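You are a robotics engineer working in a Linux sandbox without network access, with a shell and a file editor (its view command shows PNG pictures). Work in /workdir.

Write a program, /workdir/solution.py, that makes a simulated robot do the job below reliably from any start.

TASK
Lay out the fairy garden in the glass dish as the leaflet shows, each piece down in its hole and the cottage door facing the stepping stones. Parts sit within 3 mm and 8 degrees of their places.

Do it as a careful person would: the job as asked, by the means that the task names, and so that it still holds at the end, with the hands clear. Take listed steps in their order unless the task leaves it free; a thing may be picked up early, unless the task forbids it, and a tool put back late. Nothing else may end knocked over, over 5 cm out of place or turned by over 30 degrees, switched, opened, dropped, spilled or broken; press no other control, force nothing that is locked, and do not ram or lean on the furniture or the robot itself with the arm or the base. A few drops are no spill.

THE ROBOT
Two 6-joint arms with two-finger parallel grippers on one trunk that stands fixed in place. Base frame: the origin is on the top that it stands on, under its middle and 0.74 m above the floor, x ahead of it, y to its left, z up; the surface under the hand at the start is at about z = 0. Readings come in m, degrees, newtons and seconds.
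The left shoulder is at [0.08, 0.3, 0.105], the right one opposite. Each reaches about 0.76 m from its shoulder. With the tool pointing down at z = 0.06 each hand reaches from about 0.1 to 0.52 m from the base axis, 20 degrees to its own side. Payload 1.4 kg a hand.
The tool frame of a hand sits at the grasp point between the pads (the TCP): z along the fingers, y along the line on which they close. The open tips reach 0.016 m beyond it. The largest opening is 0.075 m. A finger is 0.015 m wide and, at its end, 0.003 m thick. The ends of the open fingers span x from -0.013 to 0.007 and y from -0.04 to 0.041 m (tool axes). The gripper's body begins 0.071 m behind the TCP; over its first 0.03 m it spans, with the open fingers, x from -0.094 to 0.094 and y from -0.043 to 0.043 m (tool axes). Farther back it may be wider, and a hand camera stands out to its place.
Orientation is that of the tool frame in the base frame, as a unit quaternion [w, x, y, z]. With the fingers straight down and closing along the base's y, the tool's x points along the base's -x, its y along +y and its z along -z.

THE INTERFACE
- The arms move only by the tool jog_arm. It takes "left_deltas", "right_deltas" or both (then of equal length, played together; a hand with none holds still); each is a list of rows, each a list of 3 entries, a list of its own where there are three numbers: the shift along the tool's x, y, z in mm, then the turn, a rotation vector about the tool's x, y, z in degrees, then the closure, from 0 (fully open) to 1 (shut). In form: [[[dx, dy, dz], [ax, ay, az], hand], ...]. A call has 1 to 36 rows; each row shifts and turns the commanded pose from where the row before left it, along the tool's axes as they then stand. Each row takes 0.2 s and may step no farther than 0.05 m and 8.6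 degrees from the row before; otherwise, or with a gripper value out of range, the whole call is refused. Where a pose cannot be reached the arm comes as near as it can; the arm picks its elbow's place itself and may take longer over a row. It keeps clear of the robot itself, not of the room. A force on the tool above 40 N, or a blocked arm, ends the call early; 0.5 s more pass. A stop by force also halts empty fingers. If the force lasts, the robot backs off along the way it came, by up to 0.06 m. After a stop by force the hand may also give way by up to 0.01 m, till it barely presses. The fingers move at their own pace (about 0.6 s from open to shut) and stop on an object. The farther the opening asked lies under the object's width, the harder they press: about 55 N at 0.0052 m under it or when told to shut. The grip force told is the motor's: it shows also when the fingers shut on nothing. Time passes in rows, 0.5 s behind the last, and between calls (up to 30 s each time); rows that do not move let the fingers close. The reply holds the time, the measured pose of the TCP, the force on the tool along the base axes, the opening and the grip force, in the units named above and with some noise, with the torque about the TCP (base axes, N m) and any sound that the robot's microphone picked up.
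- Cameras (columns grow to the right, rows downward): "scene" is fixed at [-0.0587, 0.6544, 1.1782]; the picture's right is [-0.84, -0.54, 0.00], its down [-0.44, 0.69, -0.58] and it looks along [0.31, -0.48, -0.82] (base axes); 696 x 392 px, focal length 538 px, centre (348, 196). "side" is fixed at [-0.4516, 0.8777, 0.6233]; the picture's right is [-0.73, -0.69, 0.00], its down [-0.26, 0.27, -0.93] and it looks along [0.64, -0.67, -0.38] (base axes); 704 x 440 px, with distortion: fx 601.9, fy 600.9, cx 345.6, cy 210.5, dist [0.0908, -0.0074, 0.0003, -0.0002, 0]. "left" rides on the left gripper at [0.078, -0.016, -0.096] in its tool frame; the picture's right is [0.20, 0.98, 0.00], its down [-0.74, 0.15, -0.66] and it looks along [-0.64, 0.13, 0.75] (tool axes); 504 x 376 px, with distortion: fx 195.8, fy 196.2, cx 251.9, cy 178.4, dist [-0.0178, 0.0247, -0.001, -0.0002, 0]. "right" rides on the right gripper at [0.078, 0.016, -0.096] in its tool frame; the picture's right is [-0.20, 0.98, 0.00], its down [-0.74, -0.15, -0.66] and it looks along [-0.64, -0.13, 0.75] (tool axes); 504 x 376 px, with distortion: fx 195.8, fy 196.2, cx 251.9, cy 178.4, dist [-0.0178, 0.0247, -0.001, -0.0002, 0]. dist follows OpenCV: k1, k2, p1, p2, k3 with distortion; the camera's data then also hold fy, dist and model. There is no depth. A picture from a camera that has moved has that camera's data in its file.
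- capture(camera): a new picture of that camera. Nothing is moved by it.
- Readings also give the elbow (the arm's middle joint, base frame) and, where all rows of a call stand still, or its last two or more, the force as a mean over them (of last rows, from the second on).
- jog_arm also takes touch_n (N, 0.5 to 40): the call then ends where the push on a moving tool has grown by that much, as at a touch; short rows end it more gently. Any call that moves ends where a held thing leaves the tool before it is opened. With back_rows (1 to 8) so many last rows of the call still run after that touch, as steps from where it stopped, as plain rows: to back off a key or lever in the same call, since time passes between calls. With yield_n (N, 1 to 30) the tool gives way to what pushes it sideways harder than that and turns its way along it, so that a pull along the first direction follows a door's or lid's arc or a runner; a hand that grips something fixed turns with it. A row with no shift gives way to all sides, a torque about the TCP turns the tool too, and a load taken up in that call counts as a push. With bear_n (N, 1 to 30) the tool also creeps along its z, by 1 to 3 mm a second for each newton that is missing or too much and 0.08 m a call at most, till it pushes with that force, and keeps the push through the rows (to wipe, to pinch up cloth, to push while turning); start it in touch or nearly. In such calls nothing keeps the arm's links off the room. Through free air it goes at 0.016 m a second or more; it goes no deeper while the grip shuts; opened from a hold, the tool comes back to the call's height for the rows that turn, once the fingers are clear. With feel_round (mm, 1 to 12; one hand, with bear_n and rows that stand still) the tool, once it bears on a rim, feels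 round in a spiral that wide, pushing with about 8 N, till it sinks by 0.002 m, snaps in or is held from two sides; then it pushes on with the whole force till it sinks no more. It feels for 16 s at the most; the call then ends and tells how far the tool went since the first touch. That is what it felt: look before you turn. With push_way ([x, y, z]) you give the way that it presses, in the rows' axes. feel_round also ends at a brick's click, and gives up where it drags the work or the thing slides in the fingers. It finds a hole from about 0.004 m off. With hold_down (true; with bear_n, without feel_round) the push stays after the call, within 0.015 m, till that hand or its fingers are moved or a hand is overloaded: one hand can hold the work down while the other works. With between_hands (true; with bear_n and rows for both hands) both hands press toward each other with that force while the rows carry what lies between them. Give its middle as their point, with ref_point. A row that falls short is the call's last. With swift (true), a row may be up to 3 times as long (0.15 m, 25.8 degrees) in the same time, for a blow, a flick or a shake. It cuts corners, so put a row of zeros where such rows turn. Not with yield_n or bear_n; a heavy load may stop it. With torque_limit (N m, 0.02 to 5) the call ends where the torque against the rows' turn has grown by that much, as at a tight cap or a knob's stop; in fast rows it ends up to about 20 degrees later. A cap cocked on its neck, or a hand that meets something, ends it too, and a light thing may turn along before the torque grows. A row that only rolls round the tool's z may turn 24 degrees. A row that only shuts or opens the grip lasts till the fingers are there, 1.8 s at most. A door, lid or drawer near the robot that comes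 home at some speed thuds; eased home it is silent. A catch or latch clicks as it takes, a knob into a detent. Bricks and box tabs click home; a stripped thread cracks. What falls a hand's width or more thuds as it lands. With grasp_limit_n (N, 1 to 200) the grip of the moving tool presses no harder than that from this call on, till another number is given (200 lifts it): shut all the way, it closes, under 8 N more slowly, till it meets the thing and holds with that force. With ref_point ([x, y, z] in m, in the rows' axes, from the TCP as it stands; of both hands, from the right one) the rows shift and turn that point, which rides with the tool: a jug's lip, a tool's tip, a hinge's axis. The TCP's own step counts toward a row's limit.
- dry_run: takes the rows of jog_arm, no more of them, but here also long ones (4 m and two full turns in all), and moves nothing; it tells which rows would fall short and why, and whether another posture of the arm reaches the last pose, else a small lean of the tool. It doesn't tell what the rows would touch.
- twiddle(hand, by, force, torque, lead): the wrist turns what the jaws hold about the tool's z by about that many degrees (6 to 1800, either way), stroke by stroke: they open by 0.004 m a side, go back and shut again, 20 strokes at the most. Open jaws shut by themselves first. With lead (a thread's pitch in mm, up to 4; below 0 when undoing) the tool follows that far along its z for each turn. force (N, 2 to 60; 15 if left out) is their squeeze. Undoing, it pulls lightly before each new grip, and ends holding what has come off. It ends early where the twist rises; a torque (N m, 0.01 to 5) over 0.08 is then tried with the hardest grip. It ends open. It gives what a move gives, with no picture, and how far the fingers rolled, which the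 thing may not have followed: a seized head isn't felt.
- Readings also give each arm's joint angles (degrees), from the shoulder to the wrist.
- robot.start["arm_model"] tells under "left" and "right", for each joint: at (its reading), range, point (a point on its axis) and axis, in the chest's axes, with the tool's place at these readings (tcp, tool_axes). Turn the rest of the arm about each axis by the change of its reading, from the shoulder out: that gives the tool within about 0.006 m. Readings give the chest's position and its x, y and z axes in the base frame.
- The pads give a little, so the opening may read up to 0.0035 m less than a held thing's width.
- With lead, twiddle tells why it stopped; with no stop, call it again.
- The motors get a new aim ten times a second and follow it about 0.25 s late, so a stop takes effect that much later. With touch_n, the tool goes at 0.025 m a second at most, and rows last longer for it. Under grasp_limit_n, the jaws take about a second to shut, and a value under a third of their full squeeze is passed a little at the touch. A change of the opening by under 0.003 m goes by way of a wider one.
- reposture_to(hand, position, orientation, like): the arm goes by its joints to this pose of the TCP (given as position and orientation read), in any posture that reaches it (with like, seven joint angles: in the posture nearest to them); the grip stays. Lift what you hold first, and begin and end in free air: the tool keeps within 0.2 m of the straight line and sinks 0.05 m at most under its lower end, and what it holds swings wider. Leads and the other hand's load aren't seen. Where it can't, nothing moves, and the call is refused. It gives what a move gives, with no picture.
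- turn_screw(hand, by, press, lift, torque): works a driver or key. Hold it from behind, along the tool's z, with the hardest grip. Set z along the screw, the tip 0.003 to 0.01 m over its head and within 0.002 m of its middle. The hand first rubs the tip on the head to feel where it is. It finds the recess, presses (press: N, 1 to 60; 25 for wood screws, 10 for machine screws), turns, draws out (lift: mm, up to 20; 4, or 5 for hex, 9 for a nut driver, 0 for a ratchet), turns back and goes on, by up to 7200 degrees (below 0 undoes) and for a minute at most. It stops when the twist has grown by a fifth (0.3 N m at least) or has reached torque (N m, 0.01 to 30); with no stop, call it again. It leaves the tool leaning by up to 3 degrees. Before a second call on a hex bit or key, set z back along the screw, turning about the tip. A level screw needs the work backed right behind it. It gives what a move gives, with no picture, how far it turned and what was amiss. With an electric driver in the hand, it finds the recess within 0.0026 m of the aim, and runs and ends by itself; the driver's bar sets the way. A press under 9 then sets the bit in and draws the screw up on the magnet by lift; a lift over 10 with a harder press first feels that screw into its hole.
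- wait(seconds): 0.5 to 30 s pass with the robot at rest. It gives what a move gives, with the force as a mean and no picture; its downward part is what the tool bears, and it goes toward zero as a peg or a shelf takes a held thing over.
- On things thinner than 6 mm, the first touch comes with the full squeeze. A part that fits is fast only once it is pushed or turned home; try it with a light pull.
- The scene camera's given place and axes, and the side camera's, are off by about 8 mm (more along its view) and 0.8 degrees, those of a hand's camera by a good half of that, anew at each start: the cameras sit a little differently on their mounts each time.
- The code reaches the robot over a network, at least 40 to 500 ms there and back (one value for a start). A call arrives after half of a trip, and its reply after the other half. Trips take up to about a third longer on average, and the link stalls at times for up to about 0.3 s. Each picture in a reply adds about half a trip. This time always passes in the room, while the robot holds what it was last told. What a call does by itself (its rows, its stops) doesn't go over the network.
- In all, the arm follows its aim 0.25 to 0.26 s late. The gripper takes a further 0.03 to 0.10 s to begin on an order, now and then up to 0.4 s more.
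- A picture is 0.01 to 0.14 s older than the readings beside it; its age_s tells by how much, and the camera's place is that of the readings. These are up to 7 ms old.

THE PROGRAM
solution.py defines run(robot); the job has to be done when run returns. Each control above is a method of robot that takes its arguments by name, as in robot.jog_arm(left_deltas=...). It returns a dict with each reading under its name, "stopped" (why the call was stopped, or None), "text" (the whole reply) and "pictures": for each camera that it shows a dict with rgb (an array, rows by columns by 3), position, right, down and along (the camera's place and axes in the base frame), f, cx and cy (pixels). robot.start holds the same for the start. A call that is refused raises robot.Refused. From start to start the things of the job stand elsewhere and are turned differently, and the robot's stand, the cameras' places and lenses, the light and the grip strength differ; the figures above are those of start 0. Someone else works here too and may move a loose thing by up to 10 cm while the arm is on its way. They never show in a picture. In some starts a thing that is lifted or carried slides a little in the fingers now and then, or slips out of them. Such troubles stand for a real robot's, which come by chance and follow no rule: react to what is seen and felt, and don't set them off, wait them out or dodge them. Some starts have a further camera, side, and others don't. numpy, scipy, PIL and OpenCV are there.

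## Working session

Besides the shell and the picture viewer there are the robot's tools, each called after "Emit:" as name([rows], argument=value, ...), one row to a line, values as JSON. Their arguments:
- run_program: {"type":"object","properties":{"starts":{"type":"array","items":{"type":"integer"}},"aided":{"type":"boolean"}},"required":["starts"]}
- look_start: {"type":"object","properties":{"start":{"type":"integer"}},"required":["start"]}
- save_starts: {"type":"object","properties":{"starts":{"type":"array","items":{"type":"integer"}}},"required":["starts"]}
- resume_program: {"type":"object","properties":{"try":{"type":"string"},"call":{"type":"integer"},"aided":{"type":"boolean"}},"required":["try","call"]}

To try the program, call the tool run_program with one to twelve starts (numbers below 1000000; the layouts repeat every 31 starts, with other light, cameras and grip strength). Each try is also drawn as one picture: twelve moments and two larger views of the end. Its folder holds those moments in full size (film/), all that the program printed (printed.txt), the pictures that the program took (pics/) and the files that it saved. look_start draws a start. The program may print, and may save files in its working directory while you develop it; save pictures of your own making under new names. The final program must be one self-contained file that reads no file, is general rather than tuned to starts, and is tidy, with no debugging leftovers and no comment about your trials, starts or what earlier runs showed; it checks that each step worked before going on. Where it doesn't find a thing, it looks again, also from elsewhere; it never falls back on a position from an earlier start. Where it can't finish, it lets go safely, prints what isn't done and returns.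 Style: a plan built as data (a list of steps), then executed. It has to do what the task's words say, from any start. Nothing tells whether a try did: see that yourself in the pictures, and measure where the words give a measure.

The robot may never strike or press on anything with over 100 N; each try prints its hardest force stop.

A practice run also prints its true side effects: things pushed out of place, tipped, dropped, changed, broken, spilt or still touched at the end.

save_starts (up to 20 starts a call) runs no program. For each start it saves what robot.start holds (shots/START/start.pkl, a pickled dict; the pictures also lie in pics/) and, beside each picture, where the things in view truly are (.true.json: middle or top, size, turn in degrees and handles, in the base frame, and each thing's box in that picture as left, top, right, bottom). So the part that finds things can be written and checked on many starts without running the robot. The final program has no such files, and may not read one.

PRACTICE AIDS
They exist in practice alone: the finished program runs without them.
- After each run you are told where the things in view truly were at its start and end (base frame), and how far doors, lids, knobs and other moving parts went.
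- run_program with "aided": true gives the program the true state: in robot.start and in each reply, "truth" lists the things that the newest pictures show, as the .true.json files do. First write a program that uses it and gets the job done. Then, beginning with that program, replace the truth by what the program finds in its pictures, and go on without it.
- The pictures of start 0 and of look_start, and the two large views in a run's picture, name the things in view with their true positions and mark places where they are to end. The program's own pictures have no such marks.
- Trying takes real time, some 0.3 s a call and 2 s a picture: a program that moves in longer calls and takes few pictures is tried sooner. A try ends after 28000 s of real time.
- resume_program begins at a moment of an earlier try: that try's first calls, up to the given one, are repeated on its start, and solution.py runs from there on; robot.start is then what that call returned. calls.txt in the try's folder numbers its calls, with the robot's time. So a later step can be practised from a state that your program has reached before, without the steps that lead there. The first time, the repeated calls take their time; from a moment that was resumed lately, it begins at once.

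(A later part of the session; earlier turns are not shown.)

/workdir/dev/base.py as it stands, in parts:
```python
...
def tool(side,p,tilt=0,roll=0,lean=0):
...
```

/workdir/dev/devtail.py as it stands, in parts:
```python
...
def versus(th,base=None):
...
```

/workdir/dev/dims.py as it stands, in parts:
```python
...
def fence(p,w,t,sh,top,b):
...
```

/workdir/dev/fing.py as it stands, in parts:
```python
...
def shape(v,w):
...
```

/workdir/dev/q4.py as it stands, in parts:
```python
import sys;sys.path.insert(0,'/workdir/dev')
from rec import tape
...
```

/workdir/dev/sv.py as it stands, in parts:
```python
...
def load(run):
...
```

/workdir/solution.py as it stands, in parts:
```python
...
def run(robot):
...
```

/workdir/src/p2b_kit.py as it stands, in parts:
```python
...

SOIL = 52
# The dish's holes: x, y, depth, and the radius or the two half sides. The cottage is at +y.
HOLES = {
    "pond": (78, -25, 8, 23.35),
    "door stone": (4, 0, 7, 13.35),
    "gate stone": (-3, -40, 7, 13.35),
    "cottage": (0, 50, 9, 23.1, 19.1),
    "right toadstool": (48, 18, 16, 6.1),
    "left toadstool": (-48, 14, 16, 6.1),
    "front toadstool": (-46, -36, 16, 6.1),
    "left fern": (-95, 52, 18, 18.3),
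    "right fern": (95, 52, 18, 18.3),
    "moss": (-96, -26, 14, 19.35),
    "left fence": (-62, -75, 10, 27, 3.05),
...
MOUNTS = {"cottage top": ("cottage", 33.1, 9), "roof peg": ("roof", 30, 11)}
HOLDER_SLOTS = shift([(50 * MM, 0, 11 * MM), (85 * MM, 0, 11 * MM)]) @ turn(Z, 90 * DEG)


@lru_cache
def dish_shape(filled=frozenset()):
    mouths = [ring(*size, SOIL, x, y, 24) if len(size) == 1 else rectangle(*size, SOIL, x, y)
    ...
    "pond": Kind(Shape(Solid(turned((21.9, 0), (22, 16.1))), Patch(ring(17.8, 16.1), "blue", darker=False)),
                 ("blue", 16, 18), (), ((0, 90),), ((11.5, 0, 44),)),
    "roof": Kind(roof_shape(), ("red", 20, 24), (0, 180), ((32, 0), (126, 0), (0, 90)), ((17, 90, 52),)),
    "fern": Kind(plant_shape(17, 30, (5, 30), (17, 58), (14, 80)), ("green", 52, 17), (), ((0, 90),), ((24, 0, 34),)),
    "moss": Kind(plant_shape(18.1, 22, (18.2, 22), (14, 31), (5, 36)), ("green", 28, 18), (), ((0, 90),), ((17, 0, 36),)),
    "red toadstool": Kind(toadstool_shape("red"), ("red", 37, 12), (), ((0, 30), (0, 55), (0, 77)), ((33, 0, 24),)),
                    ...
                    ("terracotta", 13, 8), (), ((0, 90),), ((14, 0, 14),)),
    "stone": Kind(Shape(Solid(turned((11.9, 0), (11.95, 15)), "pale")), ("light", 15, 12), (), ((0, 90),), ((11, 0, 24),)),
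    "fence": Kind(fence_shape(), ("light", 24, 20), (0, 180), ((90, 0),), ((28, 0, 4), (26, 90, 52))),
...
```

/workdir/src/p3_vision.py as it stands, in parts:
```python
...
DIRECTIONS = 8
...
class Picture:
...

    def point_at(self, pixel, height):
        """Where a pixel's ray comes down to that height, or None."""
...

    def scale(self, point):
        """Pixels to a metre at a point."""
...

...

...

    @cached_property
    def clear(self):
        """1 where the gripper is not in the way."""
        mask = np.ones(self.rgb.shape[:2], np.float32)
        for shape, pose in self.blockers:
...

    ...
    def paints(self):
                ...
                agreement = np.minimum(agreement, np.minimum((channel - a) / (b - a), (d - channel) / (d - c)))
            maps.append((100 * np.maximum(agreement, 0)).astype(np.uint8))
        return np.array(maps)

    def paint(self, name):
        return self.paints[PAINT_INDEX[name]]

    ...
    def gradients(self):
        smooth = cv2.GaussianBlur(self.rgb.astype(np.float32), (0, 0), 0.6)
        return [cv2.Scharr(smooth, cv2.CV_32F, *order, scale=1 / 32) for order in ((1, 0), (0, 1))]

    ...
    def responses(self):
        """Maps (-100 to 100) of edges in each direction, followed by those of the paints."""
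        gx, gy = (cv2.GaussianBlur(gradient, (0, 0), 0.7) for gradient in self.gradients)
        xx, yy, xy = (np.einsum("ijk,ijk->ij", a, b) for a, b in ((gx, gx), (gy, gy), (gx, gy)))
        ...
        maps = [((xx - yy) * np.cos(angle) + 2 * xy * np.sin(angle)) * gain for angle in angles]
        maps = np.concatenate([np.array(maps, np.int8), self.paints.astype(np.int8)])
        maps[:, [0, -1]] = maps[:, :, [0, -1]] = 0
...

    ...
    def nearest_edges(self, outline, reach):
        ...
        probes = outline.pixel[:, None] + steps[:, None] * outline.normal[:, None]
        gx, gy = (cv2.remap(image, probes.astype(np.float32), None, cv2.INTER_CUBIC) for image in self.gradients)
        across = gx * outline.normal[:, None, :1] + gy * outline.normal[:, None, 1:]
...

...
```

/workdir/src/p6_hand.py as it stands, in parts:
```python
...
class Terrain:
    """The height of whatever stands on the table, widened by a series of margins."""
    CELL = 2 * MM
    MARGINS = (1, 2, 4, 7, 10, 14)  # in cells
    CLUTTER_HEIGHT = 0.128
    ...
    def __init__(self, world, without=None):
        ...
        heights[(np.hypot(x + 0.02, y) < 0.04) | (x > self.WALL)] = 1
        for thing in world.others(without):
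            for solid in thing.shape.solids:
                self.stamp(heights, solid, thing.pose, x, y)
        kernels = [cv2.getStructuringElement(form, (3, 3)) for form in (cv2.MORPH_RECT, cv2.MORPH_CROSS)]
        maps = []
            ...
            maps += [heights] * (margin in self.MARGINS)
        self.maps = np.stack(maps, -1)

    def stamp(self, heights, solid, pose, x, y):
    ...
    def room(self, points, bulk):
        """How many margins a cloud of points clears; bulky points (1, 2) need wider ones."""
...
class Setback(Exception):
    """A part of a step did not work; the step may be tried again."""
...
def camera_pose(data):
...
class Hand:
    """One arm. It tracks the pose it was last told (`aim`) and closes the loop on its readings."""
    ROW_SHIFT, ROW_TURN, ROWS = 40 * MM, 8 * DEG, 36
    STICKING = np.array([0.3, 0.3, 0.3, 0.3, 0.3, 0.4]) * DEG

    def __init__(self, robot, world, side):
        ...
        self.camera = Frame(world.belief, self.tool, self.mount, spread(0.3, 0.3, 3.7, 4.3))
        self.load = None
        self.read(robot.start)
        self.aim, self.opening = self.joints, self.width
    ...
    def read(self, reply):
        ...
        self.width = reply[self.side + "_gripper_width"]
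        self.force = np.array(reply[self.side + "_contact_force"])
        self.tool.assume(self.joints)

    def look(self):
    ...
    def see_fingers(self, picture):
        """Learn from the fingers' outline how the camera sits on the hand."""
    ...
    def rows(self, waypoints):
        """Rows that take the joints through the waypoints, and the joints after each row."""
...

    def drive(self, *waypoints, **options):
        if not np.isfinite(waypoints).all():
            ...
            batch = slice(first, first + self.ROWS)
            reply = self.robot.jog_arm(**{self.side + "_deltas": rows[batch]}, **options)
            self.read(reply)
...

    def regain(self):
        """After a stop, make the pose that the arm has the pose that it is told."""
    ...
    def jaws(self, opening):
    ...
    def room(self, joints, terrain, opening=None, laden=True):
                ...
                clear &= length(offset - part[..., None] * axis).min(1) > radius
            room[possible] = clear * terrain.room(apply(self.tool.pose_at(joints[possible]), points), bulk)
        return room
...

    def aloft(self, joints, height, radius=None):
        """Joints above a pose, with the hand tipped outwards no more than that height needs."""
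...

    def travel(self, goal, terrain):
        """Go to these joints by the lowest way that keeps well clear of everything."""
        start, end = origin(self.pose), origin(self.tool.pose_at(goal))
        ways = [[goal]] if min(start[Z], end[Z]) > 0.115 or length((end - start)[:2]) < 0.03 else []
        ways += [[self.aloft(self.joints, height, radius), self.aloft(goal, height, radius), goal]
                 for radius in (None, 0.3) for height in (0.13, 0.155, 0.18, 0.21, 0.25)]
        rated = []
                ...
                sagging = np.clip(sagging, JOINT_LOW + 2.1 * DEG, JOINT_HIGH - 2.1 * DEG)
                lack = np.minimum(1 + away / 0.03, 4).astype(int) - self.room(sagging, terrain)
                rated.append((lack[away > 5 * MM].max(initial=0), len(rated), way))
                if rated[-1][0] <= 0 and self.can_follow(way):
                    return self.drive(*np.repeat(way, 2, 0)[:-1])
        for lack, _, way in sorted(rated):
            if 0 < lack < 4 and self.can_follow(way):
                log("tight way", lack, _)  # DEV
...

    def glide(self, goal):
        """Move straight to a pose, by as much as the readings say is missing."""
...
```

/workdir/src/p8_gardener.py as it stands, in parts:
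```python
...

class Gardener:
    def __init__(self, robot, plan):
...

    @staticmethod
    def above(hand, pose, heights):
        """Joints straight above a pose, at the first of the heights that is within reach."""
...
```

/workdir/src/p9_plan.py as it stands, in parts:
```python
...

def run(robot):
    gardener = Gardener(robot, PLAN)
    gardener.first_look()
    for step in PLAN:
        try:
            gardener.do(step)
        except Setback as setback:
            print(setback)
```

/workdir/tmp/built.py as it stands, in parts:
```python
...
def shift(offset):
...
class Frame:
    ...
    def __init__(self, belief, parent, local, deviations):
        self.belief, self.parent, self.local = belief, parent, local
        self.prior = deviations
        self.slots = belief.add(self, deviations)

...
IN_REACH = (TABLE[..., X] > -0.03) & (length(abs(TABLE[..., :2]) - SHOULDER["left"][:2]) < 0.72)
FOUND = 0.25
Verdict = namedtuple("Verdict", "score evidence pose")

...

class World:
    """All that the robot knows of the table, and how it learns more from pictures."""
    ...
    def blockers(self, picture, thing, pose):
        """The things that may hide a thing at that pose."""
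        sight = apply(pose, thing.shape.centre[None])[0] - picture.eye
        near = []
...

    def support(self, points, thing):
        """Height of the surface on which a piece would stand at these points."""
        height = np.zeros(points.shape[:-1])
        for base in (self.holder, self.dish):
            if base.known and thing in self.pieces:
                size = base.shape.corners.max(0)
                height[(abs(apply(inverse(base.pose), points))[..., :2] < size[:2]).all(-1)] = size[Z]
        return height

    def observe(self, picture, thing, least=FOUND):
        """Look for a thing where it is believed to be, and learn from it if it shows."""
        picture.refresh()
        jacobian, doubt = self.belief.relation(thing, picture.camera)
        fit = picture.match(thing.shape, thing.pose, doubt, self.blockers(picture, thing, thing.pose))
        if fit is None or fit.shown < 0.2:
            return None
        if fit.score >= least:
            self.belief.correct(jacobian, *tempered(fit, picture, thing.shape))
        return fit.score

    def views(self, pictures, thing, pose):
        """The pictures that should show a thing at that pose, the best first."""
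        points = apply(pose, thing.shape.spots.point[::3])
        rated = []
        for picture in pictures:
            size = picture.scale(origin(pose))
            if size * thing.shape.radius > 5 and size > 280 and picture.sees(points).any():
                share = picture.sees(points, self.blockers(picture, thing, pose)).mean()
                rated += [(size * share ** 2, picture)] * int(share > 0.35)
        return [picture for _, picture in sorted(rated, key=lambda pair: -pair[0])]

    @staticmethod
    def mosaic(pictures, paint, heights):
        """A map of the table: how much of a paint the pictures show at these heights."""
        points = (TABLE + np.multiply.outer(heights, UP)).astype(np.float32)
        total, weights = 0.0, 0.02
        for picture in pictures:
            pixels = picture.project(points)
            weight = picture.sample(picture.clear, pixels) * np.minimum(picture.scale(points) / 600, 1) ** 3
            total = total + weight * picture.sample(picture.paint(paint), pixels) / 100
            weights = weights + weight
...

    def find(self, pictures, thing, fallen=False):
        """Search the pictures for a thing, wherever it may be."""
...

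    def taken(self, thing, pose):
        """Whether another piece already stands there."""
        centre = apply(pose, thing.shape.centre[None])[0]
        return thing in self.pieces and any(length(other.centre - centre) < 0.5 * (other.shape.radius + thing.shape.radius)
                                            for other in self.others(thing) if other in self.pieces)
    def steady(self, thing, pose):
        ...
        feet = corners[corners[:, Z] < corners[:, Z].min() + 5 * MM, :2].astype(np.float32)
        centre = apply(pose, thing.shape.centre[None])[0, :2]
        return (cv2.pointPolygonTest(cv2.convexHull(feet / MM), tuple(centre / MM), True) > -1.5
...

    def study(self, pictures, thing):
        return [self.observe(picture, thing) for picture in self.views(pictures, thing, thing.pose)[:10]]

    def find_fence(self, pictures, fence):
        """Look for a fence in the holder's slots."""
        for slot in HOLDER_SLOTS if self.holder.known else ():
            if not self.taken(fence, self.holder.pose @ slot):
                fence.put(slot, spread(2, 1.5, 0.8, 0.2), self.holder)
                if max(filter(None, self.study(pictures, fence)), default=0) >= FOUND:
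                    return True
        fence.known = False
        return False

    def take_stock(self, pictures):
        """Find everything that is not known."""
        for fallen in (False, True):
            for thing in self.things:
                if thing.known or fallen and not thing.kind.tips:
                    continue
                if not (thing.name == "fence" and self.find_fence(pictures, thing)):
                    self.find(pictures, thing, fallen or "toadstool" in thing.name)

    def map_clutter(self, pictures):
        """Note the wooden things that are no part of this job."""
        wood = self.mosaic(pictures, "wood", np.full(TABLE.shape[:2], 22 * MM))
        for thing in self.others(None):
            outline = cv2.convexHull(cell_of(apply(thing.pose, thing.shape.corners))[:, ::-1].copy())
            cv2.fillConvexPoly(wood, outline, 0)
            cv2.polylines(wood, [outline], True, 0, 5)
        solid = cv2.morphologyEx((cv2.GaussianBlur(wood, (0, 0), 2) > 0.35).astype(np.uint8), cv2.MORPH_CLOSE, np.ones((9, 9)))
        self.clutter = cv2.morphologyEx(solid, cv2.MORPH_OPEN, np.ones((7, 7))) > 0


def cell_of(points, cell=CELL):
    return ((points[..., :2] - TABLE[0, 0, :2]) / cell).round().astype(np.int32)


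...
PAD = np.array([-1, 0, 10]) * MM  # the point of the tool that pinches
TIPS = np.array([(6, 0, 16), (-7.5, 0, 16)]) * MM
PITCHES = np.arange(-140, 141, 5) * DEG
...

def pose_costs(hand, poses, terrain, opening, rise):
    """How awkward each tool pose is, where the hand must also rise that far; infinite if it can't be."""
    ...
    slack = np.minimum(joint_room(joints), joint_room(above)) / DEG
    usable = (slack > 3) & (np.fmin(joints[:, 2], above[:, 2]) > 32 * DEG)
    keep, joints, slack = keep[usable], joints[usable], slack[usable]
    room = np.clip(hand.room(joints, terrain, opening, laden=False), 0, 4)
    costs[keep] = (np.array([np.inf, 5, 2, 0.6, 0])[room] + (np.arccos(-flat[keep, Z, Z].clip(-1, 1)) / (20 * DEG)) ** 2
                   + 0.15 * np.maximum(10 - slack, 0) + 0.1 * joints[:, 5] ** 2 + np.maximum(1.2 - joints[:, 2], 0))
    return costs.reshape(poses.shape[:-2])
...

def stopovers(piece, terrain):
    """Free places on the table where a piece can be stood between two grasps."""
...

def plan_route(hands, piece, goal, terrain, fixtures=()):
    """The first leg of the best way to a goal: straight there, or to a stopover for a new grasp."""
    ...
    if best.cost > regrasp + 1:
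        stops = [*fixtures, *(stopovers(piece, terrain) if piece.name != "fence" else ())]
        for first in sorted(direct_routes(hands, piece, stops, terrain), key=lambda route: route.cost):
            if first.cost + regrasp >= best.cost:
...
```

```bash
cd /workdir; cp -r src tmp/src_old; python - <<'E'
import re
def sub(f,a,b,n=1):
    s=open(f).read();assert a in s,(f,a);open(f,'w').write(s.replace(a,b) if n==0 else s.replace(a,b,n))
k='src/p2b_kit.py'
sub(k,'SOIL = 52','SOIL = 50')
for a,b in (('(78, -25, 8,','(78, -25, 6,'),('(4, 0, 7,','(4, 0, 6,'),('(-3, -40, 7,','(-3, -40, 6,'),('(0, 50, 9,','(0, 50, 8,'),(', 16, 6.1)',', 14, 6.1)'),(', 18, 18.3)',', 16, 18.3)'),(', 14, 19.35)',', 10, 19.35)')): sub(k,a,b,0)
sub(k,'''@ turn(Z, 90 * DEG)

''','''@ turn(Z, 90 * DEG)
GLASS_RIM = [Solid(wall) for side in (1, -1)
             for wall in (box(1.5, 92, 0, 56, x=133.5 * side), box(135, 1.5, 0, 56, y=90.5 * side))]

''')
sub(k,'((11.5, 0, 44),)','((14, 0, 44),)');sub(k,'((11, 0, 24),)','((13.5, 0, 24),)');sub(k,'((17, 0, 36),)','((19, 0, 36),)');sub(k,'((24, 0, 34),)','((25, 0, 36),)');sub(k,'((17, 90, 52),)','((18, 90, 52),)')
v='src/p3_vision.py'
s=open(v).read()
a=s.index('    def point_at');b=s.index('    def scale');s=s[:a]+s[b:]
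open(v,'w').write(s)
sub(v,'mask = np.ones(self.rgb.shape[:2], np.float32)','mask = np.ones(self.rgb.shape[:2], np.uint8)')
sub(v,'''    @cached_property
    def paints(self):''','''    def paint_maps(self):''')
sub(v,'.astype(np.uint8))\n        return np.array(maps)','.astype(np.int8))\n        return maps')
sub(v,'return self.paints[PAINT_INDEX[name]]','return self.responses[DIRECTIONS + PAINT_INDEX[name]].view(np.uint8)')
sub(v,'''        smooth = cv2.GaussianBlur(self.rgb.astype(np.float32), (0, 0), 0.6)
        return [cv2.Scharr(smooth, cv2.CV_32F, *order, scale=1 / 32) for order in ((1, 0), (0, 1))]''','''        """The slopes of each colour along the rows and the columns, in 32nds of a level a pixel."""
        smooth = cv2.GaussianBlur(self.rgb.astype(np.float32), (0, 0), 0.6)
        return [cv2.Scharr(smooth, cv2.CV_32F, *order).astype(np.int16) for order in ((1, 0), (0, 1))]''')
sub(v,'cv2.GaussianBlur(gradient, (0, 0), 0.7)','cv2.GaussianBlur(gradient / np.float32(32), (0, 0), 0.7)')
sub(v,'maps = np.concatenate([np.array(maps, np.int8), self.paints.astype(np.int8)])','maps = np.concatenate([np.array(maps, np.int8), self.paint_maps()])')
sub(v,'None, cv2.INTER_CUBIC) for image','None, cv2.INTER_CUBIC) / 32 for image')
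E
python dev/sv.py 010_start1 010_start30 2>&1 | grep -v ^find | cut -c1-700
```

```text
010_start1 38 s dish [ 2 -1 -3] y0 | holde [ 3 -3  0] y-1 | leafl [ 9  1 -1] y90 | leafl [  34 -949   -1] y91 | pond [4 1 0] | roof [ 3 -2  0] y180 | fern [ 3  3 -1] | fern [ 5  2 -1] | moss [5 4 0] | red t [ 3 -1 -1] | red t [ 3 -3 -1] | yello [ 2 -3  0] t35/36 | cotta [ 3 -2  0] y-0 | chimn [ 2 -3  0] | stone [ 4  3 -1] | stone [4 4 0] | fence [ 3 -3  0] y-1 | fence [ 2 -3  0] y-1
010_start30 30 s dish [-4  2 -3] y-0 | holde [-3  1  0] y-0 | pond [-4  3  0] | roof [-3  1  0] y-0 | fern [-3  3 -1] | fern [-4  4 -1] | moss [-2  4  0] | red t [-3  1  0] t76/77 | red t [-3  0 -1] | yello [-1  0 -1] | cotta [-2  1  0] y180 | chimn [-3  1  0] | stone [-3  2 -1] | stone [-3  3  0] | fence [-2  1  0] y-1 | fence [-2  0  0] y-0
```

```bash
cd /workdir; cat > dev/ed.py <<'E'
def sub(f,a,b,n=1):
    f=find(f);s=open(f).read();assert a in s,(f,a);assert n==0 or s.count(a)==1,('many',a);open(f,'w').write(s.replace(a,b))
def between(f,a,b,new):
    f=find(f);s=open(f).read();i=s.index(a);j=s.index(b,i+1) if b else len(s);open(f,'w').write(s[:i]+new+s[j:])
def find(f):
    import glob
    return f if '/' in f else glob.glob(f'/workdir/src/{f}_*.py')[0]
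E
cat > /tmp/e1.py <<'E'
import sys;sys.path.insert(0,'/workdir/dev')
from ed import *
between('p5','FOUND = 0.25','class World','''# Scores of a fit: under MISSING a thing is not there, from FOUND on it is, and from SURE on beyond doubt.
MISSING, FOUND, SURE = 0.12, 0.25, 0.42
Verdict = namedtuple("Verdict", "score evidence pose")


class Thing(Frame):
    """A thing on the table. It is `known` while its place is, and has a `seat` once it is set into its hole."""

    def __init__(self, belief, name):
        super().__init__(belief, None, np.eye(4), np.zeros(6))
        self.name, self.kind, self.shape = name, KINDS[name], KINDS[name].shape
        self.known, self.ever_seen, self.seat = False, False, None
        self.false_leads = []

    @property
    def centre(self):
        return self.centre_at(self.pose)

    def centre_at(self, pose):
        return apply(pose, self.shape.centre[None])[0]

    @property
    def tilt(self):
        return np.arccos(np.clip(self.pose[Z, Z], -1, 1))

    @property
    def held(self):
        return isinstance(self.parent, Tool)

    @property
    def home(self):
        """Whether it stands straight and all the way down in its seat."""
        if not (self.known and self.seat):
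            return False
        miss = change(self.seat.local, self.local)
        return (length(miss[:2]) < 6 * DEG and (abs(miss[Z]) < 7 * DEG or not self.kind.yaws)
                and length(miss[3:5]) < 4 * MM and miss[5] < 0.6 * self.seat.depth)

    @property
    def freedom(self):
        """How far it may have shifted between two looks, in its parent's axes."""
        spin = bool(self.kind.yaws)
        if self.held:
            return np.array([3 * DEG, 8 * DEG, 3 * DEG * spin, 3 * MM, 0.3 * MM, 4 * MM])
        if self.seat:
            return spread(8, 3 * spin, 1.5, 3)
        if self.parent:
            return spread(0, 0, 3, 0)
        if self.tilt > 2 * DEG:
            return spread(8, 8, 5, 1)
        return spread(0, spin * 0.2 / self.shape.radius, 5, 0)

    def gap(self, points):
        """About how far each point lies outside the thing."""
        local = apply(inverse(self.pose), points)
        return np.min([(local @ solid.planes[:, :3].T + solid.planes[:, 3]).max(1) for solid in self.shape.solids], 0)

    def slack(self, pose):
        """How far a resting pose that was guessed from a mosaic may be off."""
        across = 4 + 40 * self.shape.radius
        if pose[Z, Z] < 0.99:
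            return spread(8, 10, across, 1)
        return spread(0.05, 7 if self.kind.yaws else 0, across, 0.1)

    def put(self, pose, deviations, parent=None, seat=None):
        self.parent, self.local, self.seat = parent, pose, seat
        self.known = self.ever_seen = True
        self.loosen(deviations, keep=0)


''')
between('p5','    def support(','    def views(','''    def support(self, points, thing):
        """Height of the surface on which a piece would stand at these points."""
        height = np.zeros(points.shape[:-1])
        for base in (self.holder, self.dish):
            if base.known and thing in self.pieces:
                size = base.shape.corners.max(0)
                height[(abs(apply(inverse(base.pose), points))[..., :2] < size[:2]).all(-1)] = size[Z]
        return height

    def observe(self, picture, thing, weight=1.0):
        """Look for a thing about where it is believed to be, and learn from it if it shows.

        Returns the score of the fit, or None if the thing is out of sight.
        """
        picture.refresh()
        if thing is self.dish:
            thing.shape = dish_shape(frozenset(piece.seat.name for piece in self.pieces if piece.seat))
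        jacobian, doubt = self.belief.relation(thing, picture.camera)
        loose = jacobian[:, thing.slots] * thing.freedom
        wide = doubt + loose @ loose.T
        blockers = self.blockers(picture, thing, thing.pose)
        fit = picture.match(thing.shape, thing.pose, doubt, blockers)
        if fit is None or fit.shown < (0.06 if thing is self.dish else 0.25):
            return None
        if weight == 1 and fit.shown > 0.25:
            other = picture.match(thing.shape, thing.pose, wide, blockers)
            fit = other if other and other.evidence > 1.12 * fit.evidence else fit
        if fit.score >= FOUND:
            information, pull = (weight * part for part in tempered(fit, picture, thing.shape))
            shifted = surprise(doubt, information, pull) - surprise(wide, information, pull)
            if shifted > 4: log("    shifted", thing.name, shifted, weight, change(thing.pose, fit.pose) / spread(1, 1, 1, 1))  # DEV
            if shifted > 4 and weight == 1:
                thing.loosen(thing.freedom)
            if shifted < 4 or weight == 1:
                self.belief.correct(jacobian, information, pull)
        return fit.score

    def review(self, picture, centre, skip):
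        """Take the pieces round a point as landmarks; those that are plainly gone are no longer known."""
        for piece in self.pieces:
            if piece.known and piece not in skip and length(piece.centre - centre) < 0.13:
                score = self.observe(picture, piece, 0.3)
                if score is not None and score < MISSING and not piece.seat and self.share(picture, piece, piece.pose) > 0.9:
                    log("    gone", piece.name, score, versus(piece))  # DEV
                    piece.known = False

    def check_facing(self, picture, piece):
        """Turn a piece that has a front round in the belief, if its paint shows that it faces the other way."""
        if len(piece.kind.yaws) == 1:
            picture.refresh()
            blockers = self.blockers(picture, piece, piece.pose)
            kept, swapped = (picture.painted(piece.shape, piece.pose @ turn(Z, angle), blockers) for angle in (0, np.pi))
            log("    facing", kept, swapped)  # DEV
            if swapped > kept + 0.08:
                piece.local = piece.local @ turn(Z, np.pi)

    def share(self, picture, thing, pose):
        """How much of a thing at that pose is in a picture's sight."""
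        points = apply(pose, thing.shape.spots.point[::3])
        return picture.sees(points, self.blockers(picture, thing, pose)).mean() if picture.sees(points).any() else 0.0

''')
between('p5','    def views(','    @staticmethod\n    def mosaic','''    def views(self, pictures, thing, pose):
        """The pictures that should show a thing at that pose, the best first."""
        rated = []
        for picture in pictures:
            size = picture.scale(origin(pose))
            share = self.share(picture, thing, pose) if size * thing.shape.radius > 5 and size > 280 else 0
            rated += [(size * share ** 2, picture)] * int(share > 0.35)
        return [picture for _, picture in sorted(rated, key=lambda pair: -pair[0])]

''')
between('p5','    def find(self','    def taken(','''    def find(self, pictures, thing, least, fallen):
        """Search the pictures for a thing, wherever it may be."""
        rests = [turn(X, x * DEG) @ turn(Y, y * DEG) for x, y in ((0, 0), *(thing.kind.tips if fallen else ()))]
        found = [self.weigh(pictures, thing, poses) for rest in rests for poses in self.guesses(pictures, thing, rest)]
        found = [verdict for verdict in found if verdict.score >= least
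                 and not self.taken(thing, verdict.pose) and self.steady(thing, verdict.pose)]
        log("find", thing.name, [(round(float(s), 2), round(float(e), 2), *(origin(p) * 1000).round().astype(int).tolist(), int(np.arccos(min(p[2, 2], 1)) / DEG)) for s, e, p in sorted(found, key=lambda r: -r[0])[:4]])  # DEV
        if not found:
            return

        # The spot is the likeliest one near where the thing was; a thing mostly stands upright.
        def likelihood(verdict):
            centre = thing.centre_at(verdict.pose)
            away = length(centre - (thing if thing.ever_seen else self.dish).centre)
            return verdict.score - 0.2 * away - 0.15 * sum(length(centre - lead) < 0.02 for lead in thing.false_leads)

        spot = thing.centre_at(max(found, key=likelihood).pose)
        there = [verdict for verdict in found if length(thing.centre_at(verdict.pose) - spot) < 0.03]
        pose = max(there, key=lambda verdict: verdict.evidence * (1.15 if verdict.pose[Z, Z] > 0.999 else 1)).pose
        thing.put(pose, thing.slack(pose))
        self.study(pictures, thing)

''')
sub('p5','''        centre = apply(pose, thing.shape.centre[None])[0]
        return thing in''','''        centre = thing.centre_at(pose)
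        return thing in''')
sub('p5','centre = apply(pose, thing.shape.centre[None])[0, :2]','centre = thing.centre_at(pose)[:2]')
sub('p5','sight = apply(pose, thing.shape.centre[None])[0] - picture.eye','sight = thing.centre_at(pose) - picture.eye')
between('p5','    def study(','    def map_clutter','''    def study(self, pictures, thing):
        """Learn a thing's pose from pictures in which it stood still; returns the best score."""
        scores = [self.observe(picture, thing, still=True) for picture in self.views(pictures, thing, thing.pose)[:10]]
        return max(filter(None, scores), default=0)

    def find_fence(self, pictures, fence):
        """Look for a fence in the holder's slots."""
        for slot in HOLDER_SLOTS if self.holder.known else ():
            pose = self.holder.pose @ slot
            if not self.taken(fence, pose) and self.stands_at(pictures, fence, pose, FOUND):
                fence.put(slot, IN_SLOT, self.holder)
                self.study(pictures, fence)
                return

    def stands_at(self, pictures, thing, pose, least):
        verdict = self.weigh(pictures, thing, [pose])
        log("    stands", thing.name, verdict.score, (origin(verdict.pose) - origin(pose)) / MM)  # DEV
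        return verdict.score >= least and length(origin(verdict.pose) - origin(pose)) < 7 * MM

    def take_stock(self, pictures, least):
        """Find all that is not known: where it was, else standing, else fallen over."""
        for fallen in (False, True):
            for thing in self.things:
                if thing.known or fallen and not thing.kind.tips:
                    continue
                for picture in pictures:
                    picture.refresh()
                if thing.seat and self.stands_at(pictures, thing, thing.pose, FOUND):
                    thing.known = True
                elif thing.name == "fence":
                    self.find_fence(pictures, thing)
                if not thing.known:
                    top_heavy = "toadstool" in thing.name
                    self.find(pictures, thing, least, fallen or top_heavy or thing.ever_seen)

''')
sub('p5','def observe(self, picture, thing, weight=1.0):','def observe(self, picture, thing, still=False, weight=1.0):')
sub('p5','''        Returns the score of the fit, or None if the thing is out of sight.''','''        Unless it is taken to be `still`, a shifted pose competes with the believed one.
        Returns the score of the fit, or None if the thing is out of sight.''')
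sub('p5','if weight == 1 and fit.shown > 0.25:','if not still and fit.shown > 0.25:')
between('p5','            shifted = surprise','        return fit.score','''            shifted = surprise(doubt, information, pull) > surprise(wide, information, pull) + 4
            if shifted and (weight < 1 or not still): log("    shifted", thing.name, surprise(doubt, information, pull) - surprise(wide, information, pull), weight, change(thing.pose, fit.pose) / spread(1, 1, 1, 1))  # DEV
            if shifted and not still:
                thing.loosen(thing.freedom)
            if not shifted or weight == 1:
                self.belief.correct(jacobian, information, pull)
''')
sub('p5','self.observe(picture, piece, 0.3)','self.observe(picture, piece, still=True, weight=0.3)')
sub('p5','Verdict = namedtuple','IN_SLOT = spread(0.5, 1.2, 0.8, 0.2)\nVerdict = namedtuple')
open(find('p5'),'a').write('''

def surprise(doubt, information, pull):
    """The negative log likelihood of a measurement under a prior, but for a constant."""
    widening = np.eye(6) + information @ doubt
    return 0.5 * (np.linalg.slogdet(widening)[1] - pull @ doubt @ np.linalg.solve(widening, pull))
''')
sub('p4','''        self.prior = deviations
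''','')

# terrain + hand
sub('p6','MARGINS = (1, 2, 4, 7, 10, 14)','MARGINS = (0, 1, 2, 4, 7, 10, 14)')
between('p6','        kernels = [','        self.maps =','''        for solid in GLASS_RIM if world.dish.known else ():
            self.stamp(heights, solid, world.dish.pose, x, y)
        kernels = [cv2.getStructuringElement(form, (3, 3)) for form in (cv2.MORPH_RECT, cv2.MORPH_CROSS)]
        maps = [heights]
        for margin in range(1, self.MARGINS[-1] + 1):
            heights = cv2.dilate(heights, kernels[margin % 2])
            maps += [heights] * (margin in self.MARGINS)
''')
sub('p6','''        for thing in world.others(without):
            for solid in thing.shape.solids:''','''        for thing in world.things:
            for solid in thing.shape.solids if thing.ever_seen and not thing.held and thing is not without else ():''')
sub('p6','GLASS_RIM if world.dish.known','GLASS_RIM if world.dish.ever_seen')
sub('p6','''    STICKING = np.array([0.3, 0.3, 0.3, 0.3, 0.3, 0.4]) * DEG
''','''    # Friction stops a joint short of its aim: by about LEAD, when it comes in from the side of RUN_UP.
    RUN_UP = np.array([1.2, -1.8, -2, 2.4, 2.6, 1.2]) * DEG
    LEAD = np.array([-0.3, 0.42, 0.45, -0.58, -0.53, -0.33]) * DEG
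''')
sub('p6','''        self.load = None
''','''        self.load, self.grip, self.lead = None, 0.0, self.LEAD
''')
sub('p6','''        self.force = np.array(reply[self.side + "_contact_force"])
''','''        self.force = np.array(reply[self.side + "_contact_force"])  # DEV
''')
between('p6','            reply = self.robot.jog_arm','    def regain','''            try:
                reply = self.robot.jog_arm(**{self.side + "_deltas": rows[batch]})
            except self.robot.Refused as refusal:
                raise Setback(f"a move of the {self.side} arm was refused: {refusal}") from refusal
            self.read(reply)
            self.aim = path[batch][-1]
            slipped = self.load and self.width < max(0.3 * self.grip, 1.5 * MM)
            trouble = f"the {self.load.name} slipped out" if slipped else reply["stopped"] or "it fell short"
            if slipped:
                self.lose_load()
            if slipped or reply["stopped"] or abs(self.aim - self.joints).max() > 8 * DEG:
                log("STOPPED", reply["stopped"], (self.aim - self.joints) / DEG, self.width / MM, origin(self.pose) / MM, self.force)  # DEV
                self.regain()
                raise Setback(f"the {self.side} arm stopped: {trouble}")

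    def lose_load(self):
        """Note that the held piece has fallen, to somewhere under the hand."""
        below = origin(self.pose) * (1, 1, 0)
        self.load.put(shift(below + UP * self.world.support(below[None], self.load)), np.zeros(6))
        self.load.known = False
        self.load = None

''')
sub('p6','def drive(self, *waypoints, **options):','def drive(self, *waypoints):')
sub('p6','lack = np.minimum(1 + away / 0.03, 4).astype(int)','lack = np.minimum(2 + away / 0.03, 5).astype(int)')
sub('p6','if 0 < lack < 4 and','if 0 < lack < 4 and')
sub('p6','for height in (0.13, 0.155,','for height in (0.105, 0.13, 0.155,')
sub('p6','''            room[possible] = clear * terrain.room(apply(self.tool.pose_at(joints[possible]), points), bulk)''','''            cloud = apply(self.tool.pose_at(joints[possible]), points)
            clear &= length(cloud[..., :2] - SHOULDER[self.side][:2] * (1, -1)).min(1) > 0.08
            room[possible] = clear * terrain.room(cloud, bulk)''')
sub('p6','''    def aloft(self''','''    def vantage(self, point, bearing, distance, terrain):
        """Joints from which the camera sees a point past the fingers, from about that side, and their cost."""
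        veer, slant, farther, roll = grid((0, -25, 25, -50, 50, -90, 90, -135, 135, 180), (50, 38, 26, 12),
                                          (0, 0.03, 0.06, 0.1, 0.15), np.arange(0, 360, 30)).T
        poses = (shift(point) @ turn(Z, bearing + veer * DEG) @ turn(Y, slant * DEG) @ shift(np.outer(distance + farther, UP))
                 @ turn(Z, roll * DEG) @ turn(Y, 197 * DEG) @ shift(-origin(self.mount)))
        joints = self.tool.joints_for(poses)
        costs = ((veer / 35) ** 2 + ((slant - 38) / 14) ** 2 + farther / 0.03 - 4 * (-1 - poses[:, Z, Z])
                 + 0.3 * abs(joints - self.joints).max(1))
        usable = np.flatnonzero((joint_room(joints) > 5 * DEG) & (joints[:, 2] > 40 * DEG) & (poses[:, Z, 3] > 0.11))
        usable = usable[np.argsort(costs[usable])[:300]]
        usable = usable[self.room(joints[usable], terrain) >= 5]
        usable = usable[self.room(self.tool.joints_for(raised(poses[usable], -15 * MM)), terrain) >= 4]
        return (costs[usable[0]], joints[usable[0]]) if len(usable) else (np.inf, None)

    def aloft(self''')
between('p6','    def glide(',None,'''    def swoop(self, pose, point):
        """Bring a point of the hand down on a pose with all joints in motion, so that each stops at its usual lead."""
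        joints = self.tool.joints_for(pose)
        if joint_room(joints) < 0:
            raise Setback("a pose is out of reach")
        places = apply(link_poses(joints + 1e-4 * np.eye(7, 6))[-1], point[None])[:, 0]
        slopes = (places[:6] - places[6]).T / 1e-4
        run_up = self.RUN_UP + np.linalg.pinv(slopes) @ (18 * MM * UP - slopes @ self.RUN_UP)
        self.drive(*(joints + self.lead + np.outer((1, 1, 0.66, 0.33, 0), run_up)))
        self.lead = (self.lead + np.clip(self.aim - self.joints, self.LEAD - 0.8 * DEG, self.LEAD + 0.8 * DEG)) / 2

    def hover(self, pose, point, tolerance):
        """Swoop until a point of the hand is plumb with its place at that pose."""
        for attempt in range(7):
            self.swoop(pose, point)
            miss = (apply(pose, point[None]) - apply(self.pose, point[None]))[0]
            if length(miss[:2]) < tolerance * (1 + 0.1 * attempt):
                break
        log("   hover", attempt, miss / MM, change(self.pose, pose)[:3] / DEG)  # DEV
        if length(miss[:2]) > 5 * MM:
            raise Setback(f"the {self.side} hand does not get to its place")

    def rise(self, height):
        """Aim straight up by that much, or down if it is negative."""
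        steps = np.linspace(0, height, 2 + int(abs(height) / (8 * MM)))
        joints = self.tool.joints_for(raised(self.tool.pose_at(self.aim), steps))
        joints = joints[np.isfinite(joints).all(1)]
        if len(joints) < 2:
            raise Setback("a pose is out of reach")
        self.drive(*(self.aim + joints[1:] - joints[0]))

    def sink(self, level, push):
        """Go down to that level, or until the aim is `push` lower than the hand gets; returns that lag."""
        lag = 0.0
        for _ in range(15):
            start = self.pose[Z, 3]
            if start < level + 0.8 * MM or lag > push - 0.5 * MM:
                break
            step = np.clip(0.8 * (start - level), 1.5 * MM, push + 2 * MM - lag)
            self.rise(-step)
            lag = max(lag + step - start + self.pose[Z, 3], 0)
        return lag

    def relax(self):
        """Stop pushing, without moving."""
        self.drive(self.joints + np.clip(self.aim - self.joints, -0.3 * DEG, 0.3 * DEG))
''')

# routes
sub('p7','[(6, 0, 16), (-7.5, 0, 16)]','[(6, 0, 17), (-7.5, 0, 17)]')
sub('p7','usable = (slack > 3) &','usable = (slack > 2) &')
sub('p7','laden=False), 0, 4)','laden=False), 0, 5)')
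sub('p7','np.array([np.inf, 5, 2, 0.6, 0])','np.array([np.inf, 15, 5, 2, 0.6, 0])')
sub('p7','0.15 * np.maximum(10 - slack, 0)','0.15 * np.maximum(10 - slack, 0) + 2 * np.maximum(4 - slack, 0)')
E
python /tmp/e1.py
cat > /tmp/g.py <<'E'
import sys;sys.path.insert(0,'/workdir/dev')
from ed import *
between('p8','class Gardener',None,'''# Where a piece is offered to its hole, one try after the other, in units of the hole's play.
OFFERS = np.vstack([np.zeros((3, 3)), ring(1.1, 0, count=3), -ring(1.1, 0, count=3), ring(2.1, 0, count=9)])


class Gardener:
    """Carries out the steps of a plan with both hands."""

    def __init__(self, robot, plan):
        self.robot, self.plan = robot, plan
        self.world = World([step.piece for step in plan])
        self.hands = [Hand(robot, self.world, side) for side in SHOULDER]
        self.cameras = {name: Frame(self.world.belief, None, camera_pose(data), spread(0.5, 0.5, 7, 7))
                        for name, data in robot.start["pictures"].items() if name not in SHOULDER}
        self.surveys = 0

    def terrain(self, without=None):
        return Terrain(self.world, without)

    def park(self, busy=None):
        for hand in self.hands:
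            parked = hand.stance(*PARKED)
            if hand is not busy and abs(hand.aim - parked).max() > DEG:
                hand.travel(parked, self.terrain())

    # --- looking

    def overview(self):
        return [Picture(self.robot.capture(camera=name)["pictures"][name], camera) for name, camera in self.cameras.items()]

    def survey(self):
        """Look over the whole table, from other stances each time."""
        for hand in self.hands:
            hand.drive(hand.aloft(hand.joints, 0.17), hand.stance(*PARKED))
        pictures = self.overview()
        variation = np.array([8, 0, 0, 0, 20]) * np.sin(2 * self.surveys)
        self.surveys += 1
        for hand in self.hands:
            for stance in SURVEY:
                hand.drive(*[hand.stance(*(stance + variation))] * 2)
                pictures.append(hand.look())
                hand.see_fingers(pictures[-1])
            hand.drive(hand.stance(*PARKED))
        self.world.take_stock(pictures, FOUND)
        self.world.map_clutter(pictures)

    def view(self, point, bearing, distance, hands):
        """A picture of a point from about that side, by whichever hand gets there best."""
        terrain = self.terrain()
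        (cost, joints), hand = min(((hand.vantage(point, bearing, distance, terrain), hand) for hand in hands),
                                   key=lambda option: option[0][0])
        if not np.isfinite(cost):
            raise Setback("there is no room for a look")
        self.park(hand)
        hand.travel(joints, terrain)
        return hand.look()

    def missing(self):
        return [thing for thing in (self.world.dish, *self.world.pieces) if not thing.known]

    def search(self, thing):
        """Look for a thing round its last place, and then everywhere."""
        print(f"Looking for the {thing.name}.")
        if thing.ever_seen:
            place = thing.centre
            pictures = [self.view(place, bearing * DEG, 0.24, self.hands) for bearing in (180, 90, 270, 0)]
            self.park()
            self.world.take_stock(pictures + self.overview(), SURE)
        if not thing.known and self.surveys < 8:
            self.survey()
        log("  searched", thing.name, thing.known, versus(thing))  # DEV
        if not thing.known:
            raise Setback(f"the {thing.name} is nowhere to be seen")

    # --- taking

    @staticmethod
    def above(hand, pose, heights):
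        """Joints straight above a pose, at the first of the heights that is within reach."""
        options = hand.tool.joints_for(raised(pose, np.array(heights)))
        return options[np.argmax(np.minimum(joint_room(options), 3 * DEG))]

    def sight(self, hand, piece):
        """Look at the piece that the hand is about to take, and at its neighbours."""
        picture, before = hand.look(), piece.pose
        score = self.world.observe(picture, piece)
        log("  sight", piece.name, score, change(before, piece.pose) / spread(1, 1, 1, 1), versus(piece))  # DEV
        if (score or 0) < FOUND:
            piece.known = False
            piece.false_leads.append(piece.centre)
            raise Setback(f"the {piece.name} is not where it was")
        self.world.check_facing(picture, piece)
        self.world.review(picture, piece.centre, [piece])
        moved = change(before, piece.pose)
        if length(moved[3:]) > 9 * MM or length(moved[:3]) > 12 * DEG:
            raise Setback(f"the {piece.name} stands otherwise than it seemed")

    def fetch(self, piece, route):
        hand, hold = route.hand, inverse(piece.pose) @ route.pose
        self.park(hand)
        hand.travel(self.above(hand, route.pose, (0.065, 0.05, 0.04, 0.03)), self.terrain(), open_for(route.width))
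        self.sight(hand, piece)
        hand.hover(raised(piece.pose @ hold, 20 * MM), PAD, 3 * MM)
        self.sight(hand, piece)
        hand.hover(raised(piece.pose @ hold, 7 * MM), PAD, 1.2 * MM)
        level = (piece.pose @ hold)[Z, 3]
        hand.sink(level, 8 * MM)
        log("   down", change(hand.pose, piece.pose @ hold) / spread(1, 1, 1, 1), versus(piece))  # DEV
        if hand.pose[Z, 3] > level + 4 * MM:
            raise Setback(f"something keeps the hand from getting down to the {piece.name}")
        hand.jaws(0)
        if not max(route.width - 6 * MM, 1.5 * MM) < hand.width < route.width + 4 * MM:
            log("   width", hand.width / MM)  # DEV
            hand.jaws(open_for(route.width))
            piece.known = False
            raise Setback(f"the fingers did not close on the {piece.name}")
        piece.put(between_pads(inverse(hand.pose) @ piece.pose, hold), piece.freedom * 0, hand.tool)
        piece.loosen(np.array([1 * DEG, 2 * DEG, 0.7 * DEG * bool(piece.kind.yaws), 1 * MM, 0.6 * MM, 0.8 * MM]))
        hand.load, hand.grip = piece, hand.width
        log("   held", hand.width / MM, change(inverse(hold), piece.local) / spread(1, 1, 1, 1), versus(piece))  # DEV
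        hand.rise(34 * MM)

    # --- placing

    def watch(self, hand, piece, goal):
        """Look at a held piece and at what it is to go into."""
        picture = hand.look()
        before = piece.local  # DEV
        piece.loosen(0.1 * piece.freedom)
        held = self.world.observe(picture, piece)
        self.world.check_facing(picture, piece)
        base = self.world.observe(picture, goal.base) if goal.base else None
        if goal.base in self.world.pieces:
            self.world.observe(picture, self.world.dish, still=True, weight=0.3)
        self.world.review(picture, piece.centre, [piece, goal.base])
        log("  watch", np.array([held, base], float) * 100, change(before, piece.local) / spread(1, 1, 1, 1), versus(piece, goal.base))  # DEV
        if base is not None and base < MISSING:
            goal.base.known = False
            raise Setback(f"the {goal.base.name} is not where it was")

    def bring(self, hand, piece, goal):
        """Carry a held piece over its goal; returns the goal, turned the way that suits the hand."""
        for _ in range(3):
            terrain = self.terrain()
            poses, costs = releases(hand, piece.kind, inverse(piece.local)[None], hand.width, goal, terrain)
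            if not np.isfinite(costs.min()):
                raise Setback(f"the {piece.name} can't be set down the way it is held")
            planned = poses[costs.argmin(), 0]
            goal = goal._replace(local=goal.local @ inverse(goal_pose(goal)) @ planned @ piece.local)
            hand.travel(self.above(hand, raised(planned, goal.depth), (0.03, 0.022, 0.016, 0.012)), terrain)
            self.watch(hand, piece, goal)
            moved = change(planned, goal_pose(goal) @ inverse(piece.local))
            if length(moved[3:]) < 8 * MM and length(moved[:3]) < 5 * DEG:
                break
        return goal

    def insert(self, hand, piece, goal):
        """Offer a held piece to its hole until it sinks in, and push it home."""
        play = 1.1 * MM if piece.name == "chimney" else 2 * MM
        landings = []
        for count, offer in enumerate(OFFERS * play):
            def target(height):
                return shift(offer + (goal.depth + height) * UP) @ goal_pose(goal) @ inverse(piece.local)

            if count % 3 == 0 or count < 3:
                hand.hover(target(6 * MM), origin(piece.local), 3 * MM)
                self.watch(hand, piece, goal)
            hand.hover(target(4 * MM), origin(piece.local), 0.45 * play)
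            rim = target(0)[Z, 3]
            reach = min(goal.depth, apply(target(0), TIPS)[:, Z].min() - goal_pose(goal)[Z, 3] - goal.depth)
            hand.sink(rim - goal.depth - 12 * MM, 8 * MM)
            landings.append(hand.pose[Z, 3] - rim)
            log("   landed", count, "%.1f of %.1f" % (landings[-1] / MM, reach / MM), change(piece.pose, goal_pose(goal)) / spread(1, 1, 1, 1), hand.force, versus(piece, goal.base))  # DEV
            surface = np.median([0, *landings[:-1]])
            if goal.depth == 0 or landings[-1] < surface - max(0.55 * reach, 2 * MM):
                return
            if landings[-1] < surface - 2.5 * MM:
                hand.sink(rim - goal.depth - 12 * MM, 8 * MM)
                log("   pushed", (hand.pose[Z, 3] - rim) / MM, hand.force, versus(piece, goal.base))  # DEV
                if hand.pose[Z, 3] - rim < surface - 0.65 * reach:
                    return
            hand.rise(16 * MM)
        raise Setback(f"the {piece.name} does not go into its hole")

    def let_go(self, hand, piece, goal):
        hand.relax()
        terrain = self.terrain()
        openings = [min(hand.width + extra * MM, WIDE_OPEN) for extra in (24, 16, 10, 6)]
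        rooms = [min(hand.room(hand.joints[None], terrain, opening, laden=False)[0], 3) for opening in openings]
        hand.load = None
        deviations = IN_SLOT if goal.base else spread(0.05, 3 * bool(piece.kind.yaws), 1.5, 0.1)
        piece.put(goal.local, deviations, goal.base, goal if goal.name else None)
        if goal.name:
            piece.loosen(spread(0.8, 0, 0, 0.8))
        hand.jaws(openings[np.argmax(rooms)])
        hand.rise(45 * MM)

    def verify(self, hand, piece):
        """Look from two sides at a piece that the hand has set down."""
        scores = []
        for first in (True, False):
            side = origin(hand.camera.pose) - piece.centre
            side = np.cross(side, UP) * np.sign(np.cross(side, UP) @ -self.world.dish.pose[:3, Y])
            picture = hand.look() if first else self.view(piece.centre, np.arctan2(side[Y], side[X]), 0.17, [hand])
            self.world.observe(picture, self.world.dish)
            scores.append(self.world.observe(picture, piece) or 0)
            self.world.check_facing(picture, piece)
            log("  verify", scores[-1], piece.home, change(piece.seat.local, piece.local) / spread(1, 1, 1, 1) if piece.seat else "", versus(piece, piece.parent))  # DEV
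            if not piece.seat:
                break
        if np.mean(scores) < FOUND:
            piece.known = False

    def deliver(self, hand, goal):
        piece = hand.load
        goal = self.bring(hand, piece, goal)
        self.insert(hand, piece, goal)
        self.let_go(hand, piece, goal)
        self.verify(hand, piece)

    def stopovers(self, piece):
        """Places where a piece can wait for a new grasp."""
        slots = [Goal(None, self.world.holder, slot, 9 * MM) for slot in HOLDER_SLOTS
                 if piece.name == "fence" and self.world.holder.known and not self.world.taken(piece, self.world.holder.pose @ slot)]
        return slots or free_places(piece, self.terrain(piece))

    def put_aside(self, hand):
        piece, terrain = hand.load, self.terrain()

        def cost(goal):
            costs = releases(hand, piece.kind, inverse(piece.local)[None], hand.width, goal, terrain)[1]
            return costs.min() + 10 * length(origin(goal_pose(goal)) - piece.centre)

        self.deliver(hand, min(self.stopovers(piece), key=cost))

    # --- steps

    def goal_of(self, step):
        if step.seat in HOLES:
            x, y, depth = HOLES[step.seat][:3]
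            return Goal(step.seat, self.world.dish, shift(np.array([x, y, SOIL - depth]) * MM), depth * MM)
        name, height, depth = MOUNTS[step.seat]
        base = next(piece for piece in self.world.pieces if piece.name == name)
        return Goal(step.seat, base, shift(height * MM * UP), depth * MM)

    def piece_for(self, step):
        """The piece that a step is about; of twins, the one on the same side as the step's hole."""
        pieces = [piece for piece in self.world.pieces if piece.name == step.piece]
        seated = {piece.seat.name: piece for piece in pieces if piece.seat}
        if step.seat in seated:
            return seated[step.seat]
        loose = sorted((piece for piece in pieces if not piece.seat), key=lambda piece: piece.centre[Y])
        steps = sorted((other for other in self.plan if other.piece == step.piece and other.seat not in seated),
                       key=lambda other: goal_pose(self.goal_of(other))[Y, 3])
        return loose[steps.index(step)]

    def done(self, step):
        return self.piece_for(step).home

    def advance(self, piece, goal):
        """Take a piece one leg of the way to its goal."""
        for hand in self.hands:
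            if hand.load:
                self.put_aside(hand)
        for thing in self.missing():
            if not thing.known and (thing in (piece, goal.base) or self.surveys < 3):
                self.search(thing)
        if piece.home:
            return
        route = plan_route(self.hands, piece, goal, self.terrain(piece), self.stopovers)
        log("ROUTE", piece.name, route.hand.side, "cost %.1f tilt %.0f" % (route.cost, np.arccos(-route.pose[2, 2] * .99999) / DEG), route.goal.name, route.hand.tool.joints_for(route.pose) / DEG)  # DEV
        self.fetch(piece, route)
        self.deliver(route.hand, route.goal)

    def place(self, step):
        piece, goal = self.piece_for(step), self.goal_of(step)
        for _ in range(10):
            if piece.home or goal.base in self.world.pieces and goal.base.known and not goal.base.home:
                return
            try:
                self.advance(piece, goal)
            except Setback as setback:
                print(f"Setback with the {step.piece}: {setback}.")

    def inspect(self):
        """Look at the whole garden from several sides."""
        dish, seen = self.world.dish, set()
        for x, y, bearing in ((-60, -20, 215), (-50, 10, 150), (0, -10, 270), (60, -20, 325), (50, 10, 30)):
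            point = apply(dish.pose, np.array([[x, y, SOIL + 15]]) * MM)[0]
            picture = self.view(point, np.arctan2(dish.pose[Y, X], dish.pose[X, X]) + bearing * DEG, 0.19, self.hands)
            self.world.observe(picture, dish)
            for piece in self.world.pieces:
                if piece.seat and length(piece.centre - point) < 0.1 and (self.world.observe(picture, piece) or 0) >= FOUND:
                    seen.add(piece)
        for piece in self.world.pieces:
            if piece.seat:
                piece.known = piece in seen
                log("  inspect", piece.name, piece.home, change(piece.seat.local, piece.local) / spread(1, 1, 1, 1), versus(piece, piece.parent))  # DEV
''')
sub('p7','def stopovers(piece, terrain):','def free_places(piece, terrain):')
sub('p7','def plan_route(hands, piece, goal, terrain, fixtures=()):','def plan_route(hands, piece, goal, terrain, stopovers):')
sub('p7','''        stops = [*fixtures, *(stopovers(piece, terrain) if piece.name != "fence" else ())]
''','')
sub('p7','direct_routes(hands, piece, stops, terrain)','direct_routes(hands, piece, stopovers(piece), terrain)')
sub('p7','''def pose_costs''','''def between_pads(local, hold):
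    """A piece's pose in the hand once the pads have squared and centred it, if it was meant to be held as in `hold`."""
    across = local[:3, :3] @ hold[:3, Y]
    pinched = apply(local @ hold, PAD[None])[0]
    squared = nudged(np.eye(4), np.r_[np.cross(across, (0, 1, 0)), 0, 0, 0])
    return shift(pinched * (1, 0, 1)) @ squared @ shift(-pinched) @ local


def pose_costs''')
sub('p6','''    def travel(self, goal, terrain):
        """Go to these joints by the lowest way that keeps well clear of everything."""
''','''    def travel(self, goal, terrain, opening=None):
        """Go to these joints by the lowest way that keeps well clear of everything, and set the jaws on the way."""
        way = self.way_to(goal, terrain, max(opening or 0, self.width))
        if opening:
            self.drive(way.pop(0) if len(way) > 1 else self.aim)
            self.opening = opening
        self.drive(*np.repeat(way, 2, 0))

    def way_to(self, goal, terrain, opening):
''')
sub('p6','self.room(sagging, terrain)','self.room(sagging, terrain, opening)')
sub('p6','return self.drive(*np.repeat(way, 2, 0)[:-1])','return way',0)
between('p9','def run(robot)',None,'''def run(robot):
    gardener = Gardener(robot, PLAN)
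    gardener.survey()
    work(gardener)


def work(gardener):
    for _ in range(3):
        for step in PLAN:
            gardener.place(step)
        try:
            gardener.inspect()
        except Setback as setback:
            print(f"Setback in the last look: {setback}.")
        if all(map(gardener.done, PLAN)):
            break
    gardener.park()
    for step in PLAN:
        if not gardener.done(step):
            print(f"Not done: the {step.piece} is not in its place ({step.seat}).")
''')
E
python /tmp/g.py; grep -n "attach" src/*.py
```

```text
src/p4_belief.py:62:    def attach(self, parent):
```

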